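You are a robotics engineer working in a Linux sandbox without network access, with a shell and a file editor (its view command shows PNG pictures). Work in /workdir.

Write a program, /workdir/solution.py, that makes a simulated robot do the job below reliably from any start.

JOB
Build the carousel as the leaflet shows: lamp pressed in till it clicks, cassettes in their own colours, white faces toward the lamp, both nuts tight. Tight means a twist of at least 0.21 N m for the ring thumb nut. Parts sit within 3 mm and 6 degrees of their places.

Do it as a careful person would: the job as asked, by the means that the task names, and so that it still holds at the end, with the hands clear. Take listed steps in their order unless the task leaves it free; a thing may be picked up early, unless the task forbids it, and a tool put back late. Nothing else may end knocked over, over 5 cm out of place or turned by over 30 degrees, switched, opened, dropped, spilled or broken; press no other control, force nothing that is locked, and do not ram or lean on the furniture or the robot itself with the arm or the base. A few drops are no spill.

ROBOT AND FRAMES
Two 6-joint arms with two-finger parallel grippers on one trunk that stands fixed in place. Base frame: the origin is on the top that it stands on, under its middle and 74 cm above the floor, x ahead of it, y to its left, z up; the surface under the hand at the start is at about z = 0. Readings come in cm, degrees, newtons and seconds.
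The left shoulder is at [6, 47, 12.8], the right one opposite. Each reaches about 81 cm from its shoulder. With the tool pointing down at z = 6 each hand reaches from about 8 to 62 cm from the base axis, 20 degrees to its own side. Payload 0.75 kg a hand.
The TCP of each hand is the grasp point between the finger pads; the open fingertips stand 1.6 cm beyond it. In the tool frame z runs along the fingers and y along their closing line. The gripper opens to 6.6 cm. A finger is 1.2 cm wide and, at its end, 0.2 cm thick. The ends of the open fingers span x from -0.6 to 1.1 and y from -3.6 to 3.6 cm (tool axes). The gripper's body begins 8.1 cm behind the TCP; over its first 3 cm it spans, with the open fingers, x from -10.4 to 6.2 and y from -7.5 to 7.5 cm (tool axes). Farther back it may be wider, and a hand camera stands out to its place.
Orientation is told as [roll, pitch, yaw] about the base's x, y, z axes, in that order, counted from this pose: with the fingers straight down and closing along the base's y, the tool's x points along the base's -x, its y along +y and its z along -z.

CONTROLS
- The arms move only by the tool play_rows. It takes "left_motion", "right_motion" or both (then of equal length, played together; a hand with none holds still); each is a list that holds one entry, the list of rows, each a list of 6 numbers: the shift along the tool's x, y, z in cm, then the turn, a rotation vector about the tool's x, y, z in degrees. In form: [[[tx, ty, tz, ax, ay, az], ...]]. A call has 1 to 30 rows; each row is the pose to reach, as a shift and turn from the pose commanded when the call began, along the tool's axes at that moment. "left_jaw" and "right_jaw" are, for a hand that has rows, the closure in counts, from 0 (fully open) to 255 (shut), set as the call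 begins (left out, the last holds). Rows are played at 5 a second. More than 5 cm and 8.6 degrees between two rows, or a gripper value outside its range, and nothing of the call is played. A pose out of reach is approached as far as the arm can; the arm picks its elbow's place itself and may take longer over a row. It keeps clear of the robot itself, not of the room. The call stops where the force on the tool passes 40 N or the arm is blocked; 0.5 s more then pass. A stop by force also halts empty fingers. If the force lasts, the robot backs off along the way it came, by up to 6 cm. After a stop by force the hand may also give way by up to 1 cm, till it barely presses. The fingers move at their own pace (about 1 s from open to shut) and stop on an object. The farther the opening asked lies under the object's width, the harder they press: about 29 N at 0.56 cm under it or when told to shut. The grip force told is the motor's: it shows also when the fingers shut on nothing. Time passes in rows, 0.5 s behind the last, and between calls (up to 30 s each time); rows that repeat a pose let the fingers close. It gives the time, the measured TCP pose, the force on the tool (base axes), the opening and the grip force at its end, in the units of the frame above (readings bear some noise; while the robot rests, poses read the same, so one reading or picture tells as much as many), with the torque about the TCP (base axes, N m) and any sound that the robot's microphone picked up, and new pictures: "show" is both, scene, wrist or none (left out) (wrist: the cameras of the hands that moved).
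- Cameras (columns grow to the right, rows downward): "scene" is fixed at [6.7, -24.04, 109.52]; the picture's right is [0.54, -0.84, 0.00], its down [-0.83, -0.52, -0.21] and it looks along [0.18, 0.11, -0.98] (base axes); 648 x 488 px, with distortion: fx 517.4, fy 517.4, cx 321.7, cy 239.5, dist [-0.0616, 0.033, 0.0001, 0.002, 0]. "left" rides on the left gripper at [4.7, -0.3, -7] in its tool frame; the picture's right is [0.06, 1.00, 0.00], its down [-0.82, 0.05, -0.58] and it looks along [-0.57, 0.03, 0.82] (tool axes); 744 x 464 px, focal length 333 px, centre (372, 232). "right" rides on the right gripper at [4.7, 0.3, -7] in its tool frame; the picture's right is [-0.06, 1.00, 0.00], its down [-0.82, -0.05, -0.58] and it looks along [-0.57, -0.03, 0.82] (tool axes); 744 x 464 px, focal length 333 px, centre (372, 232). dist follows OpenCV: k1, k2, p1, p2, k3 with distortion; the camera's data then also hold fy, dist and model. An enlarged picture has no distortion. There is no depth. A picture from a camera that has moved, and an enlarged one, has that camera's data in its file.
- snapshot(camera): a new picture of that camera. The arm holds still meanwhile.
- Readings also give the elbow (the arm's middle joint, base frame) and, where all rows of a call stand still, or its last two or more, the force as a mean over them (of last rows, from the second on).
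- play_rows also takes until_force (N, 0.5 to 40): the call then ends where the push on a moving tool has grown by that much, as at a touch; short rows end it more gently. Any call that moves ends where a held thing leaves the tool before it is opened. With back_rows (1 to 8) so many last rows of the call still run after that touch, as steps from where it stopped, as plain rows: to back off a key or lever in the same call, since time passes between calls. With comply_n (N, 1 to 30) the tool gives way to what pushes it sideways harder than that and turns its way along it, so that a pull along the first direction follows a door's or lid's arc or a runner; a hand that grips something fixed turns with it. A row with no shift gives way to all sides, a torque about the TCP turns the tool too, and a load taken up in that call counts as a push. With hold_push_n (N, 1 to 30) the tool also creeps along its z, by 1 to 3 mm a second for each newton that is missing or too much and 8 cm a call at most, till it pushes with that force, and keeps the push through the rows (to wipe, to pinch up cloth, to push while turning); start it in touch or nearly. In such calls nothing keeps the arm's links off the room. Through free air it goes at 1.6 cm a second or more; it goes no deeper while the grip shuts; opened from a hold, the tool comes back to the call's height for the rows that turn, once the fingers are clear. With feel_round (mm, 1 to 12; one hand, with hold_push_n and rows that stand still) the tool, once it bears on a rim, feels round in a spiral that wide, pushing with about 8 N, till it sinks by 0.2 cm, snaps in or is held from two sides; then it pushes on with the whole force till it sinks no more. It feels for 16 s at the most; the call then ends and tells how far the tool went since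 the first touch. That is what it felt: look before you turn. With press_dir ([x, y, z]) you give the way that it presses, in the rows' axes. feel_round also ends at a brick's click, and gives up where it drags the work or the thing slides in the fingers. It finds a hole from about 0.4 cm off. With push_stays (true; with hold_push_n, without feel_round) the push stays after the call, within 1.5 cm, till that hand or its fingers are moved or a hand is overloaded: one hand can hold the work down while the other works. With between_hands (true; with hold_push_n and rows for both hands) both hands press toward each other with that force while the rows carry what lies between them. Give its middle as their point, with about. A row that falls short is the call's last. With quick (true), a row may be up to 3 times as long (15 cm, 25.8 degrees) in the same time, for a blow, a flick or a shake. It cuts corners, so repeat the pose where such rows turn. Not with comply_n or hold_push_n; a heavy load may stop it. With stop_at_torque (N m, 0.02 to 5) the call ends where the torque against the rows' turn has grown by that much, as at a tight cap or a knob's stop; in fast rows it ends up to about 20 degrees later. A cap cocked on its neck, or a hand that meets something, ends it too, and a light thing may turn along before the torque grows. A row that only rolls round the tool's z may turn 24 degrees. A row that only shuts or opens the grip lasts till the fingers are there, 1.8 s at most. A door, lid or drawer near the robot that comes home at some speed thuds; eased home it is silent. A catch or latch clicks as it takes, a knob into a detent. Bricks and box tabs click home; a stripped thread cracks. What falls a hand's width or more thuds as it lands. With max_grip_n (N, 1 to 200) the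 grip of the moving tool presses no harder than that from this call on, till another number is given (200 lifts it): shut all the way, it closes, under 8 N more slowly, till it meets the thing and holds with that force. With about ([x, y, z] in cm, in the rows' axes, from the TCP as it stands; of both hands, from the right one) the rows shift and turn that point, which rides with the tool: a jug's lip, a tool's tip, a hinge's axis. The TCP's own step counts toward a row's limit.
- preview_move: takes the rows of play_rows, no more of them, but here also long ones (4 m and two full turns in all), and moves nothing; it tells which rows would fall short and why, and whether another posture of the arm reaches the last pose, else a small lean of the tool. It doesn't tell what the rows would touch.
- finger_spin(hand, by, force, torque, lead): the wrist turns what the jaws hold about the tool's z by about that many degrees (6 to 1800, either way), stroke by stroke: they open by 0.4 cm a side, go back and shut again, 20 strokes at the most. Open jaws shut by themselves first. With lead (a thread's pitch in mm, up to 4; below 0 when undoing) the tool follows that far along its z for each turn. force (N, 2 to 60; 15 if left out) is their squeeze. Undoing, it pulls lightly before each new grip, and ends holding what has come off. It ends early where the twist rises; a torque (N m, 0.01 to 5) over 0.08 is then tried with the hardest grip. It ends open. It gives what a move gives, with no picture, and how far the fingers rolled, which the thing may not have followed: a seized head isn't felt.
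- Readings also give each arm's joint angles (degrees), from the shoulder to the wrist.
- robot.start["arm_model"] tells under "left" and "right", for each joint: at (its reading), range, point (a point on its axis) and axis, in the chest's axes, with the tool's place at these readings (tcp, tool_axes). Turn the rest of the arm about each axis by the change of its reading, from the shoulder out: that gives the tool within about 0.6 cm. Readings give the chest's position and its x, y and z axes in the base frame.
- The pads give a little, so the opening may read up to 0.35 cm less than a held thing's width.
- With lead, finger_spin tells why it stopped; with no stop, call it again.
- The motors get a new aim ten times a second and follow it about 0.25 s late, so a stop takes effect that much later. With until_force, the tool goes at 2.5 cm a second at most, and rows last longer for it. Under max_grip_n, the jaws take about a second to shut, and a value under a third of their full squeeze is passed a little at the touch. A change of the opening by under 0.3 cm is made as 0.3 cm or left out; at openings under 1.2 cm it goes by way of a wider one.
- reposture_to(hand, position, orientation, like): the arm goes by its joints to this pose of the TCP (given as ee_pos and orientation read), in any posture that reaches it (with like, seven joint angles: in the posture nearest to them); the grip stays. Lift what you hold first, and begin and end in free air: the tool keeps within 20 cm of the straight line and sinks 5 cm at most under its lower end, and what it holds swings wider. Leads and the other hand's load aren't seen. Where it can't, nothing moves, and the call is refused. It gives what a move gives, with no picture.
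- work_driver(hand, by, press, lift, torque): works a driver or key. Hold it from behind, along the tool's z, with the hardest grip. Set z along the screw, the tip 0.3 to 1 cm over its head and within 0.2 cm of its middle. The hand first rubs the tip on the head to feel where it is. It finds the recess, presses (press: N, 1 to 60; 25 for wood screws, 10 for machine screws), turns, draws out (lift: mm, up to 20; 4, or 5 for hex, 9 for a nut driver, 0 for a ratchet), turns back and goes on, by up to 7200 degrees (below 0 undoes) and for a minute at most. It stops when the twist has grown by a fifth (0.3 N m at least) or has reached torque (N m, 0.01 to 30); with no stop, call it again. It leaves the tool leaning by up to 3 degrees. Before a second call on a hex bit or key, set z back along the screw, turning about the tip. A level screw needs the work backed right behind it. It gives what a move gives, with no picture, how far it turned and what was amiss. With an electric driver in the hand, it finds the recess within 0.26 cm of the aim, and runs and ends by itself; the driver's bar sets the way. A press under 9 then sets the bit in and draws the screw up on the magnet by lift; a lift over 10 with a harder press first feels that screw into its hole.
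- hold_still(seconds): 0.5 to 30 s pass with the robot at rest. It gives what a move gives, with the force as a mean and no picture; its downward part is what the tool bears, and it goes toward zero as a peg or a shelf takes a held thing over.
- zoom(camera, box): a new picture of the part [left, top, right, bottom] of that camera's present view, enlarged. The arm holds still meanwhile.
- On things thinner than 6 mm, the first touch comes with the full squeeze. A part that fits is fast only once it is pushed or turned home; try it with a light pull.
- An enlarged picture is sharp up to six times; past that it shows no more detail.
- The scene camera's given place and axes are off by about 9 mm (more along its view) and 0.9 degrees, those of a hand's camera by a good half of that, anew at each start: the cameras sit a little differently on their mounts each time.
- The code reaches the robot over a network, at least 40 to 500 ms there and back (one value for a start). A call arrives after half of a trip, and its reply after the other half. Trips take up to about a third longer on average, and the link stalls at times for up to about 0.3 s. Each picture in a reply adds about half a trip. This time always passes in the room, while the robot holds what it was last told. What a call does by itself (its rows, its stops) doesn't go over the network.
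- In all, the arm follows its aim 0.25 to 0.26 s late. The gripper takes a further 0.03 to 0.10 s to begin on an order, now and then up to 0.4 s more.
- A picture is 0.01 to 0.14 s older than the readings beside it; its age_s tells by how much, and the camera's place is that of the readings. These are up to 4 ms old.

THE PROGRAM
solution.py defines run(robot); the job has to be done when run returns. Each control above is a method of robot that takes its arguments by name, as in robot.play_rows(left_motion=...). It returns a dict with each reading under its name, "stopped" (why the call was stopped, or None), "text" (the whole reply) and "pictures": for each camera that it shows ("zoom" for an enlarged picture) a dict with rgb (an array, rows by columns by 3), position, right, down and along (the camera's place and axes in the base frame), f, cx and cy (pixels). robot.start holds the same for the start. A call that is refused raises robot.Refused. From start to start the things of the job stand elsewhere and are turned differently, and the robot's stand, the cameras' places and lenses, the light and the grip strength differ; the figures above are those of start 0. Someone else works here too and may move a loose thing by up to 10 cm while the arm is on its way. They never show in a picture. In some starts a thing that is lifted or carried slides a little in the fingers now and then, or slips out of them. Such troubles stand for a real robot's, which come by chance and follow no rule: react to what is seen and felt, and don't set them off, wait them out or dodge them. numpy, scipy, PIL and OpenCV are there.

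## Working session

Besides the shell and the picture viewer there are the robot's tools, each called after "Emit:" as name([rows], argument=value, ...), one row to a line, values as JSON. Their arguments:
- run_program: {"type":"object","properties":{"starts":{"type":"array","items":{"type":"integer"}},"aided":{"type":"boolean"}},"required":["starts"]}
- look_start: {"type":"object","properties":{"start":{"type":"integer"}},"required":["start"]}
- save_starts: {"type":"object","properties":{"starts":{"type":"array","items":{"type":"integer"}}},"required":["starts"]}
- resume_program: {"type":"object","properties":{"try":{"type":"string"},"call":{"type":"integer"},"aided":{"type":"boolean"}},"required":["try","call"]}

Start 0 reads:
clock: 0.0
left_ee_pos: [37.03, 19.56, 22.34]
left_orientation: [0.4, 0.5, 0.0]
left_ft_force: [0.6, -0.2, 0.6]
left_torque: [0.0, 0.01, 0.02]
left_width: 6.61
left_gripper_force: 0.1
left_joint angles: [41.5, 11.2, 0.0, 76.4, 0.0, 93.1, 41.4]
left_elbow: [14.71, 39.31, 41.1]
right_ee_pos: [31.75, -15.74, 26.82]
right_orientation: [-0.6, 0.4, 0.0]
right_ft_force: [0.3, 0.2, 0.2]
right_torque: [0.03, 0.0, 0.04]
right_width: 6.61
right_gripper_force: 0.0
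right_joint angles: [50.5, 10.4, 0.0, 68.9, -0.1, 101.5, 50.5]
right_elbow: [13.2, -38.3, 41.21]
chest position: [0.0, 0.01, 12.8]
chest axes: [[1.0, 0.0, 0.0], [0.0, 1.0, 0.0], [0.0, 0.0, 1.0]]
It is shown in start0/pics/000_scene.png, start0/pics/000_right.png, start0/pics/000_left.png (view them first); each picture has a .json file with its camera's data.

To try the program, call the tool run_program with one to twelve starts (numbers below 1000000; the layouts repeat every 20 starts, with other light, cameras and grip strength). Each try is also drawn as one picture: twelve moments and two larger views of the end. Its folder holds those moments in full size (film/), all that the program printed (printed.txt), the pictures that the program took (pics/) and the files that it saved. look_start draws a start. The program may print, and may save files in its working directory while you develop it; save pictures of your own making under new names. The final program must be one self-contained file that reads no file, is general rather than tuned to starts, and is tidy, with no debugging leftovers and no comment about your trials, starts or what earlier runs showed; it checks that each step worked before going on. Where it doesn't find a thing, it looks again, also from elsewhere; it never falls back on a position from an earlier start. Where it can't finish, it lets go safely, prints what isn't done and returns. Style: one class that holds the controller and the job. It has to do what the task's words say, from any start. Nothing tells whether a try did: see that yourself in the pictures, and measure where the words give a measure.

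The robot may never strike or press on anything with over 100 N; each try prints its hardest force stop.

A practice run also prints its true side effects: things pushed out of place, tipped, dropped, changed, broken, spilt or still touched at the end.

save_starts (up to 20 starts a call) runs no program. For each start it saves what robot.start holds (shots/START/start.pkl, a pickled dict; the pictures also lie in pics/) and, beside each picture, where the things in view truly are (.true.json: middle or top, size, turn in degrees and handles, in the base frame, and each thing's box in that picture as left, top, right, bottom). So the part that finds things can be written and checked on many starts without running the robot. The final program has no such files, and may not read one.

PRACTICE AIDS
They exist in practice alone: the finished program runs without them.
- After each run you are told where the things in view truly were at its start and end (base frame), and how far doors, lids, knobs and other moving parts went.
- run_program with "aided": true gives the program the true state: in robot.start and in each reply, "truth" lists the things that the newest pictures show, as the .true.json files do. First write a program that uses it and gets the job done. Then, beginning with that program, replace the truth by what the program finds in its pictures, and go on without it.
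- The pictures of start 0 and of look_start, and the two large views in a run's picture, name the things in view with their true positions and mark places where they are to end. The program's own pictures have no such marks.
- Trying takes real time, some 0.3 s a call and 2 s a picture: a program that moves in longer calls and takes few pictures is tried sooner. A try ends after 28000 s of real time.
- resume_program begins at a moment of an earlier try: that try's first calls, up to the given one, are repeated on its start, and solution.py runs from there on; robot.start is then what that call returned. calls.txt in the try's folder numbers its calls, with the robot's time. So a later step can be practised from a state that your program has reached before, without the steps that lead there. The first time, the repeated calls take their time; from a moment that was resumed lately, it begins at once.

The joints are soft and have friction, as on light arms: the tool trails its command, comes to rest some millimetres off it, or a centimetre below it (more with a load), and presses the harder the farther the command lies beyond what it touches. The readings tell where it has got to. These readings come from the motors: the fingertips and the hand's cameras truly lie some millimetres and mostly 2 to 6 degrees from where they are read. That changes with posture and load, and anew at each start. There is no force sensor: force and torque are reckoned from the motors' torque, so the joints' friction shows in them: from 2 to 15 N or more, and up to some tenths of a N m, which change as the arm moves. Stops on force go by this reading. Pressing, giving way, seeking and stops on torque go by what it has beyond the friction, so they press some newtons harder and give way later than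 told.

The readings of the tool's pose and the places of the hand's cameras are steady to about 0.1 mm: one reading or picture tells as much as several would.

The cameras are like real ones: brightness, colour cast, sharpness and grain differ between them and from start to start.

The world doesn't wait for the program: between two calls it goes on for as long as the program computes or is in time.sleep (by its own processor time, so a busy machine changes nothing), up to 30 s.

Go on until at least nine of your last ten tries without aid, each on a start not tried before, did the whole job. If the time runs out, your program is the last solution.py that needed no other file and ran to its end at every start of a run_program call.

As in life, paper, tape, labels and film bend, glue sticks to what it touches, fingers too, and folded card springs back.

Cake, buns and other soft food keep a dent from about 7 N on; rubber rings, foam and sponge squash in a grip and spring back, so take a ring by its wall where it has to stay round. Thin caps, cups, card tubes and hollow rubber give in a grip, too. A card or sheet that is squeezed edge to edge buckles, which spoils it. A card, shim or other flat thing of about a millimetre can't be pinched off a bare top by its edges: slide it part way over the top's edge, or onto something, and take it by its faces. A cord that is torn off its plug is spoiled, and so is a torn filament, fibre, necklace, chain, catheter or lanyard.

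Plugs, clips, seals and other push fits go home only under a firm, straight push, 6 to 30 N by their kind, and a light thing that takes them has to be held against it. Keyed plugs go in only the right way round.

```bash
cd /workdir; ls -laR . | head -50; cat start0/pics/*.json
```

```text
.:
total 16
drwxr-xr-x  4 agent agent 4096 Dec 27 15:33 .
drwxr-xr-x 22 root  root  4096 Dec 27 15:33 ..
drwxr-xr-x  2 agent agent 4096 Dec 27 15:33 pics
drwxr-xr-x  3 agent agent 4096 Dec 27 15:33 start0

./pics:
total 8
drwxr-xr-x 2 agent agent 4096 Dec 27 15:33 .
drwxr-xr-x 4 agent agent 4096 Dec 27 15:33 ..

./start0:
total 12
drwxr-xr-x 3 agent agent 4096 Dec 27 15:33 .
drwxr-xr-x 4 agent agent 4096 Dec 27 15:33 ..
drwxr-xr-x 2 agent agent 4096 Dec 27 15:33 pics

./start0/pics:
total 1376
drwxr-xr-x 2 agent agent   4096 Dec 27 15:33 .
drwxr-xr-x 3 agent agent   4096 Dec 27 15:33 ..
-rw-r--r-- 1 agent agent    194 Jan  1  1970 000_left.json
-rw-r--r-- 1 agent agent 416740 Jan  1  1970 000_left.png
-rw-r--r-- 1 agent agent    197 Jan  1  1970 000_right.json
-rw-r--r-- 1 agent agent 498334 Jan  1  1970 000_right.png
-rw-r--r-- 1 agent agent    271 Jan  1  1970 000_scene.json
-rw-r--r-- 1 agent agent 470016 Jan  1  1970 000_scene.png
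{"position": [32.31, 19.21, 29.42], "right": [-0.0587, 0.9982, 0.0076], "down": [0.822, 0.0439, 0.5679], "along": [0.5665, 0.0396, -0.8231], "f": 333.4, "cx": 372.0, "cy": 232.0, "age_s": 0.028}{"position": [27.1, -15.35, 33.77], "right": [0.0599, 0.9982, -0.0117], "down": [0.8213, -0.0426, 0.5689], "along": [0.5673, -0.0436, -0.8223], "f": 333.4, "cx": 372.0, "cy": 232.0, "age_s": 0.041}{"position": [6.7, -24.04, 109.52], "right": [0.5356, -0.8445, 0.0], "down": [-0.8252, -0.5234, -0.2125], "along": [0.1794, 0.1138, -0.9772], "f": 517.4, "cx": 321.7, "cy": 239.5, "fy": 517.4, "dist": [-0.0616, 0.033, 0.0001, 0.002, 0], "model": "radial", "age_s": 0.087}
```

View /workdir/start0/pics/000_scene.png

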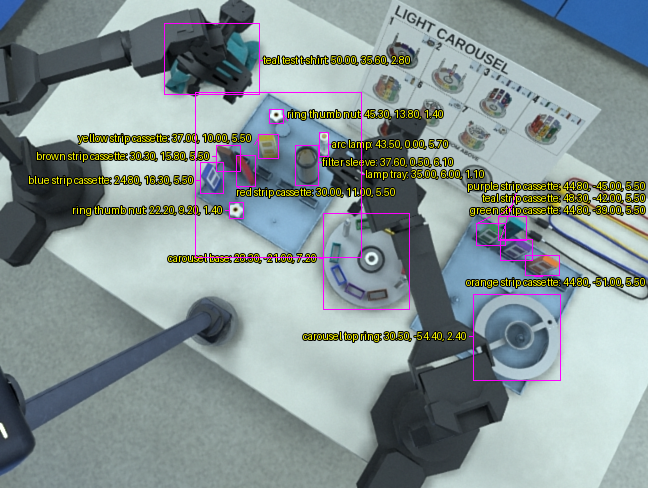

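View /workdir/start0/pics/000_right.png

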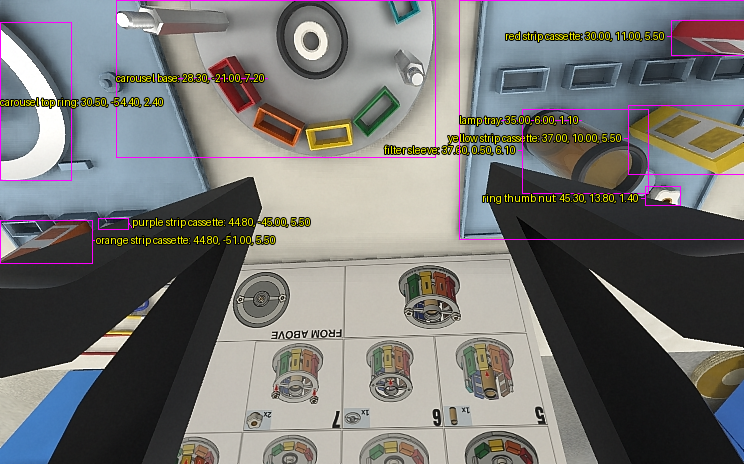

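View /workdir/start0/pics/000_left.png

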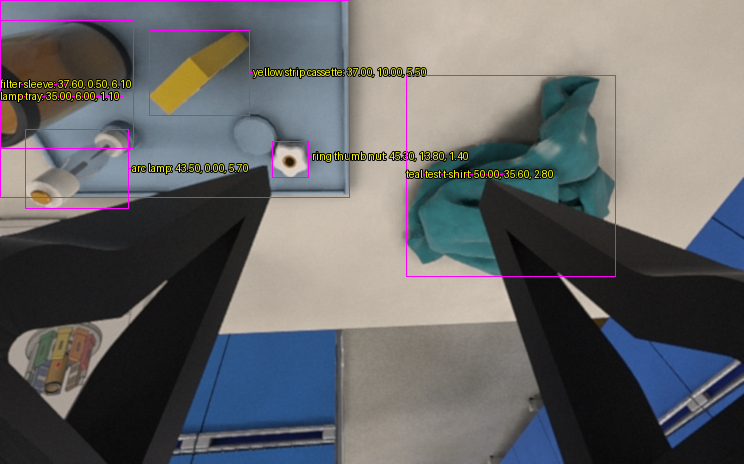

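Emit:
save_starts(starts=[0,1,2,3,4,5,6,7,8,9,10,11,12,13,14,15,16,17,18,19])

```text
shots/0: start.pkl, pics/000_scene.true.json, pics/000_right.true.json, pics/000_left.true.json
shots/1: start.pkl, pics/000_scene.true.json, pics/000_right.true.json, pics/000_left.true.json
shots/2: start.pkl, pics/000_scene.true.json, pics/000_right.true.json, pics/000_left.true.json
shots/3: start.pkl, pics/000_scene.true.json, pics/000_right.true.json, pics/000_left.true.json
shots/4: start.pkl, pics/000_scene.true.json, pics/000_right.true.json, pics/000_left.true.json
shots/5: start.pkl, pics/000_scene.true.json, pics/000_right.true.json, pics/000_left.true.json
shots/6: start.pkl, pics/000_scene.true.json, pics/000_right.true.json, pics/000_left.true.json
shots/7: start.pkl, pics/000_scene.true.json, pics/000_right.true.json, pics/000_left.true.json
shots/8: start.pkl, pics/000_scene.true.json, pics/000_right.true.json, pics/000_left.true.json
shots/9: start.pkl, pics/000_scene.true.json, pics/000_right.true.json, pics/000_left.true.json
shots/10: start.pkl, pics/000_scene.true.json, pics/000_right.true.json, pics/000_left.true.json
shots/11: start.pkl, pics/000_scene.true.json, pics/000_right.true.json, pics/000_left.true.json
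shots/12: start.pkl, pics/000_scene.true.json, pics/000_right.true.json, pics/000_left.true.json
shots/13: start.pkl, pics/000_scene.true.json, pics/000_right.true.json, pics/000_left.true.json
shots/14: start.pkl, pics/000_scene.true.json, pics/000_right.true.json, pics/000_left.true.json
shots/15: start.pkl, pics/000_scene.true.json, pics/000_right.true.json, pics/000_left.true.json
shots/16: start.pkl, pics/000_scene.true.json, pics/000_right.true.json, pics/000_left.true.json
shots/17: start.pkl, pics/000_scene.true.json, pics/000_right.true.json, pics/000_left.true.json
shots/18: start.pkl, pics/000_scene.true.json, pics/000_right.true.json, pics/000_left.true.json
shots/19: start.pkl, pics/000_scene.true.json, pics/000_right.true.json, pics/000_left.true.json
```

```bash
cd /workdir; ls -R shots | head -40; cat shots/0/pics/*scene.true.json; nproc; free -g; python3 -c "import cv2,scipy,numpy,sys;print(cv2.__version__,scipy.__version__,numpy.__version__,sys.version)"; pip list 2>/dev/null
```

```text
shots:
0
1
10
11
12
13
14
15
16
17
18
19
2
3
4
5
6
7
8
9

shots/0:
pics
start.pkl

shots/0/pics:
000_left.json
000_left.png
000_left.true.json
000_right.json
000_right.png
000_right.true.json
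000_scene.json
000_scene.png
000_scene.true.json

shots/1:
pics
start.pkl
{"time_s": 0.0, "things": [{"name": "carousel base", "centre": [28.3, -21.0, 7.2], "size": [20.2, 20.2, 14.4], "yaw": 76.0, "tilt": 0, "foot_top_z": [0.0, 14.4], "box": [323, 213, 409, 309]}, {"name": "red strip cassette", "centre": [30.0, 11.0, 5.5], "size": [3.2, 1.2, 10.0], "yaw": 65.0, "tilt": 0, "foot_top_z": [0.5, 10.5], "box": [236, 155, 255, 186]}, {"name": "orange strip cassette", "centre": [44.8, -51.0, 5.5], "size": [3.2, 1.2, 10.0], "yaw": -90.0, "tilt": 0, "foot_top_z": [0.5, 10.5], "box": [525, 255, 559, 275]}, {"name": "yellow strip cassette", "centre": [37.0, 10.0, 5.5], "size": [3.2, 1.2, 10.0], "yaw": -54.0, "tilt": 0, "foot_top_z": [0.5, 10.5], "box": [258, 134, 278, 158]}, {"name": "green strip cassette", "centre": [44.8, -39.0, 5.5], "size": [3.2, 1.2, 10.0], "yaw": -90.0, "tilt": 0, "foot_top_z": [0.5, 10.5], "box": [476, 223, 505, 245]}, {"name": "teal strip cassette", "centre": [48.3, -42.0, 5.5], "size": [3.2, 1.2, 10.0], "yaw": 88.0, "tilt": 0, "foot_top_z": [0.5, 10.5], "box": [498, 216, 526, 240]}, {"name": "blue strip cassette", "centre": [24.8, 16.3, 5.5], "size": [3.2, 1.2, 10.0], "yaw": 7.0, "tilt": 0, "foot_top_z": [0.5, 10.5], "box": [200, 162, 223, 193]}, {"name": "purple strip cassette", "centre": [44.8, -45.0, 5.5], "size": [3.2, 1.2, 10.0], "yaw": -90.0, "tilt": 0, "foot_top_z": [0.5, 10.5], "box": [500, 239, 532, 260]}, {"name": "brown strip cassette", "centre": [30.3, 15.8, 5.5], "size": [3.2, 1.2, 10.0], "yaw": 98.0, "tilt": 0, "foot_top_z": [0.5, 10.5], "box": [216, 145, 240, 171]}, {"name": "filter sleeve", "centre": [37.6, 0.5, 6.1], "size": [4.6, 4.6, 11.2], "yaw": 157.0, "tilt": 0, "foot_top_z": [0.5, 11.7], "box": [295, 145, 318, 185]}, {"name": "carousel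 top ring", "centre": [30.5, -54.4, 2.4], "size": [17.6, 17.4, 2.4], "yaw": 143.0, "tilt": 4, "foot_top_z": [0.4, 4.4], "box": [473, 294, 560, 380]}, {"name": "arc lamp", "centre": [43.5, 0.0, 5.7], "size": [1.9, 1.9, 10.2], "yaw": -90.0, "tilt": 0, "foot_top_z": [0.6, 10.8], "box": [319, 132, 328, 156]}, {"name": "ring thumb nut", "centre": [45.3, 13.8, 1.4], "size": [3.1, 3.0, 1.7], "yaw": 65.0, "tilt": 0, "foot_top_z": [0.5, 2.2], "box": [269, 109, 283, 123]}, {"name": "ring thumb nut", "centre": [22.2, 9.2, 1.4], "size": [3.1, 3.0, 1.7], "yaw": 16.0, "tilt": 2, "foot_top_z": [0.5, 2.3], "box": [229, 202, 243, 218]}, {"name": "lamp tray", "centre": [35.0, 6.0, 1.1], "size": [26.0, 29.0, 2.1], "yaw": -90.0, "tilt": 0, "foot_top_z": [0.0, 2.1], "box": [195, 92, 361, 257]}, {"name": "teal test t-shirt", "centre": [50.0, 35.6, 2.8], "corners": [[51.6, 46.7, 1.1], [38.3, 40.4, 0.8], [49.5, 25.6, 3.8], [59.1, 27.8, 1.3]], "top_z": 7.3, "own_corners": [[56.3, 33.8, 0.2], [53.4, 42.5, 0.2], [50.4, 45.2, 0.1], [54.4, 27.4, 0.1]], "lies_open": 0.2, "neck": [40.0, 37.7, 0.2], "box": [164, 23, 259, 94]}]}2
               total        used        free      shared  buff/cache   available
Mem:               3           0           3           0           0           3
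Swap:              0           0           0
4.12.0 1.16.1 2.3.5 3.13.15 (main, Aug  5 2026, 12:25:43) [GCC 15.3.0]
```

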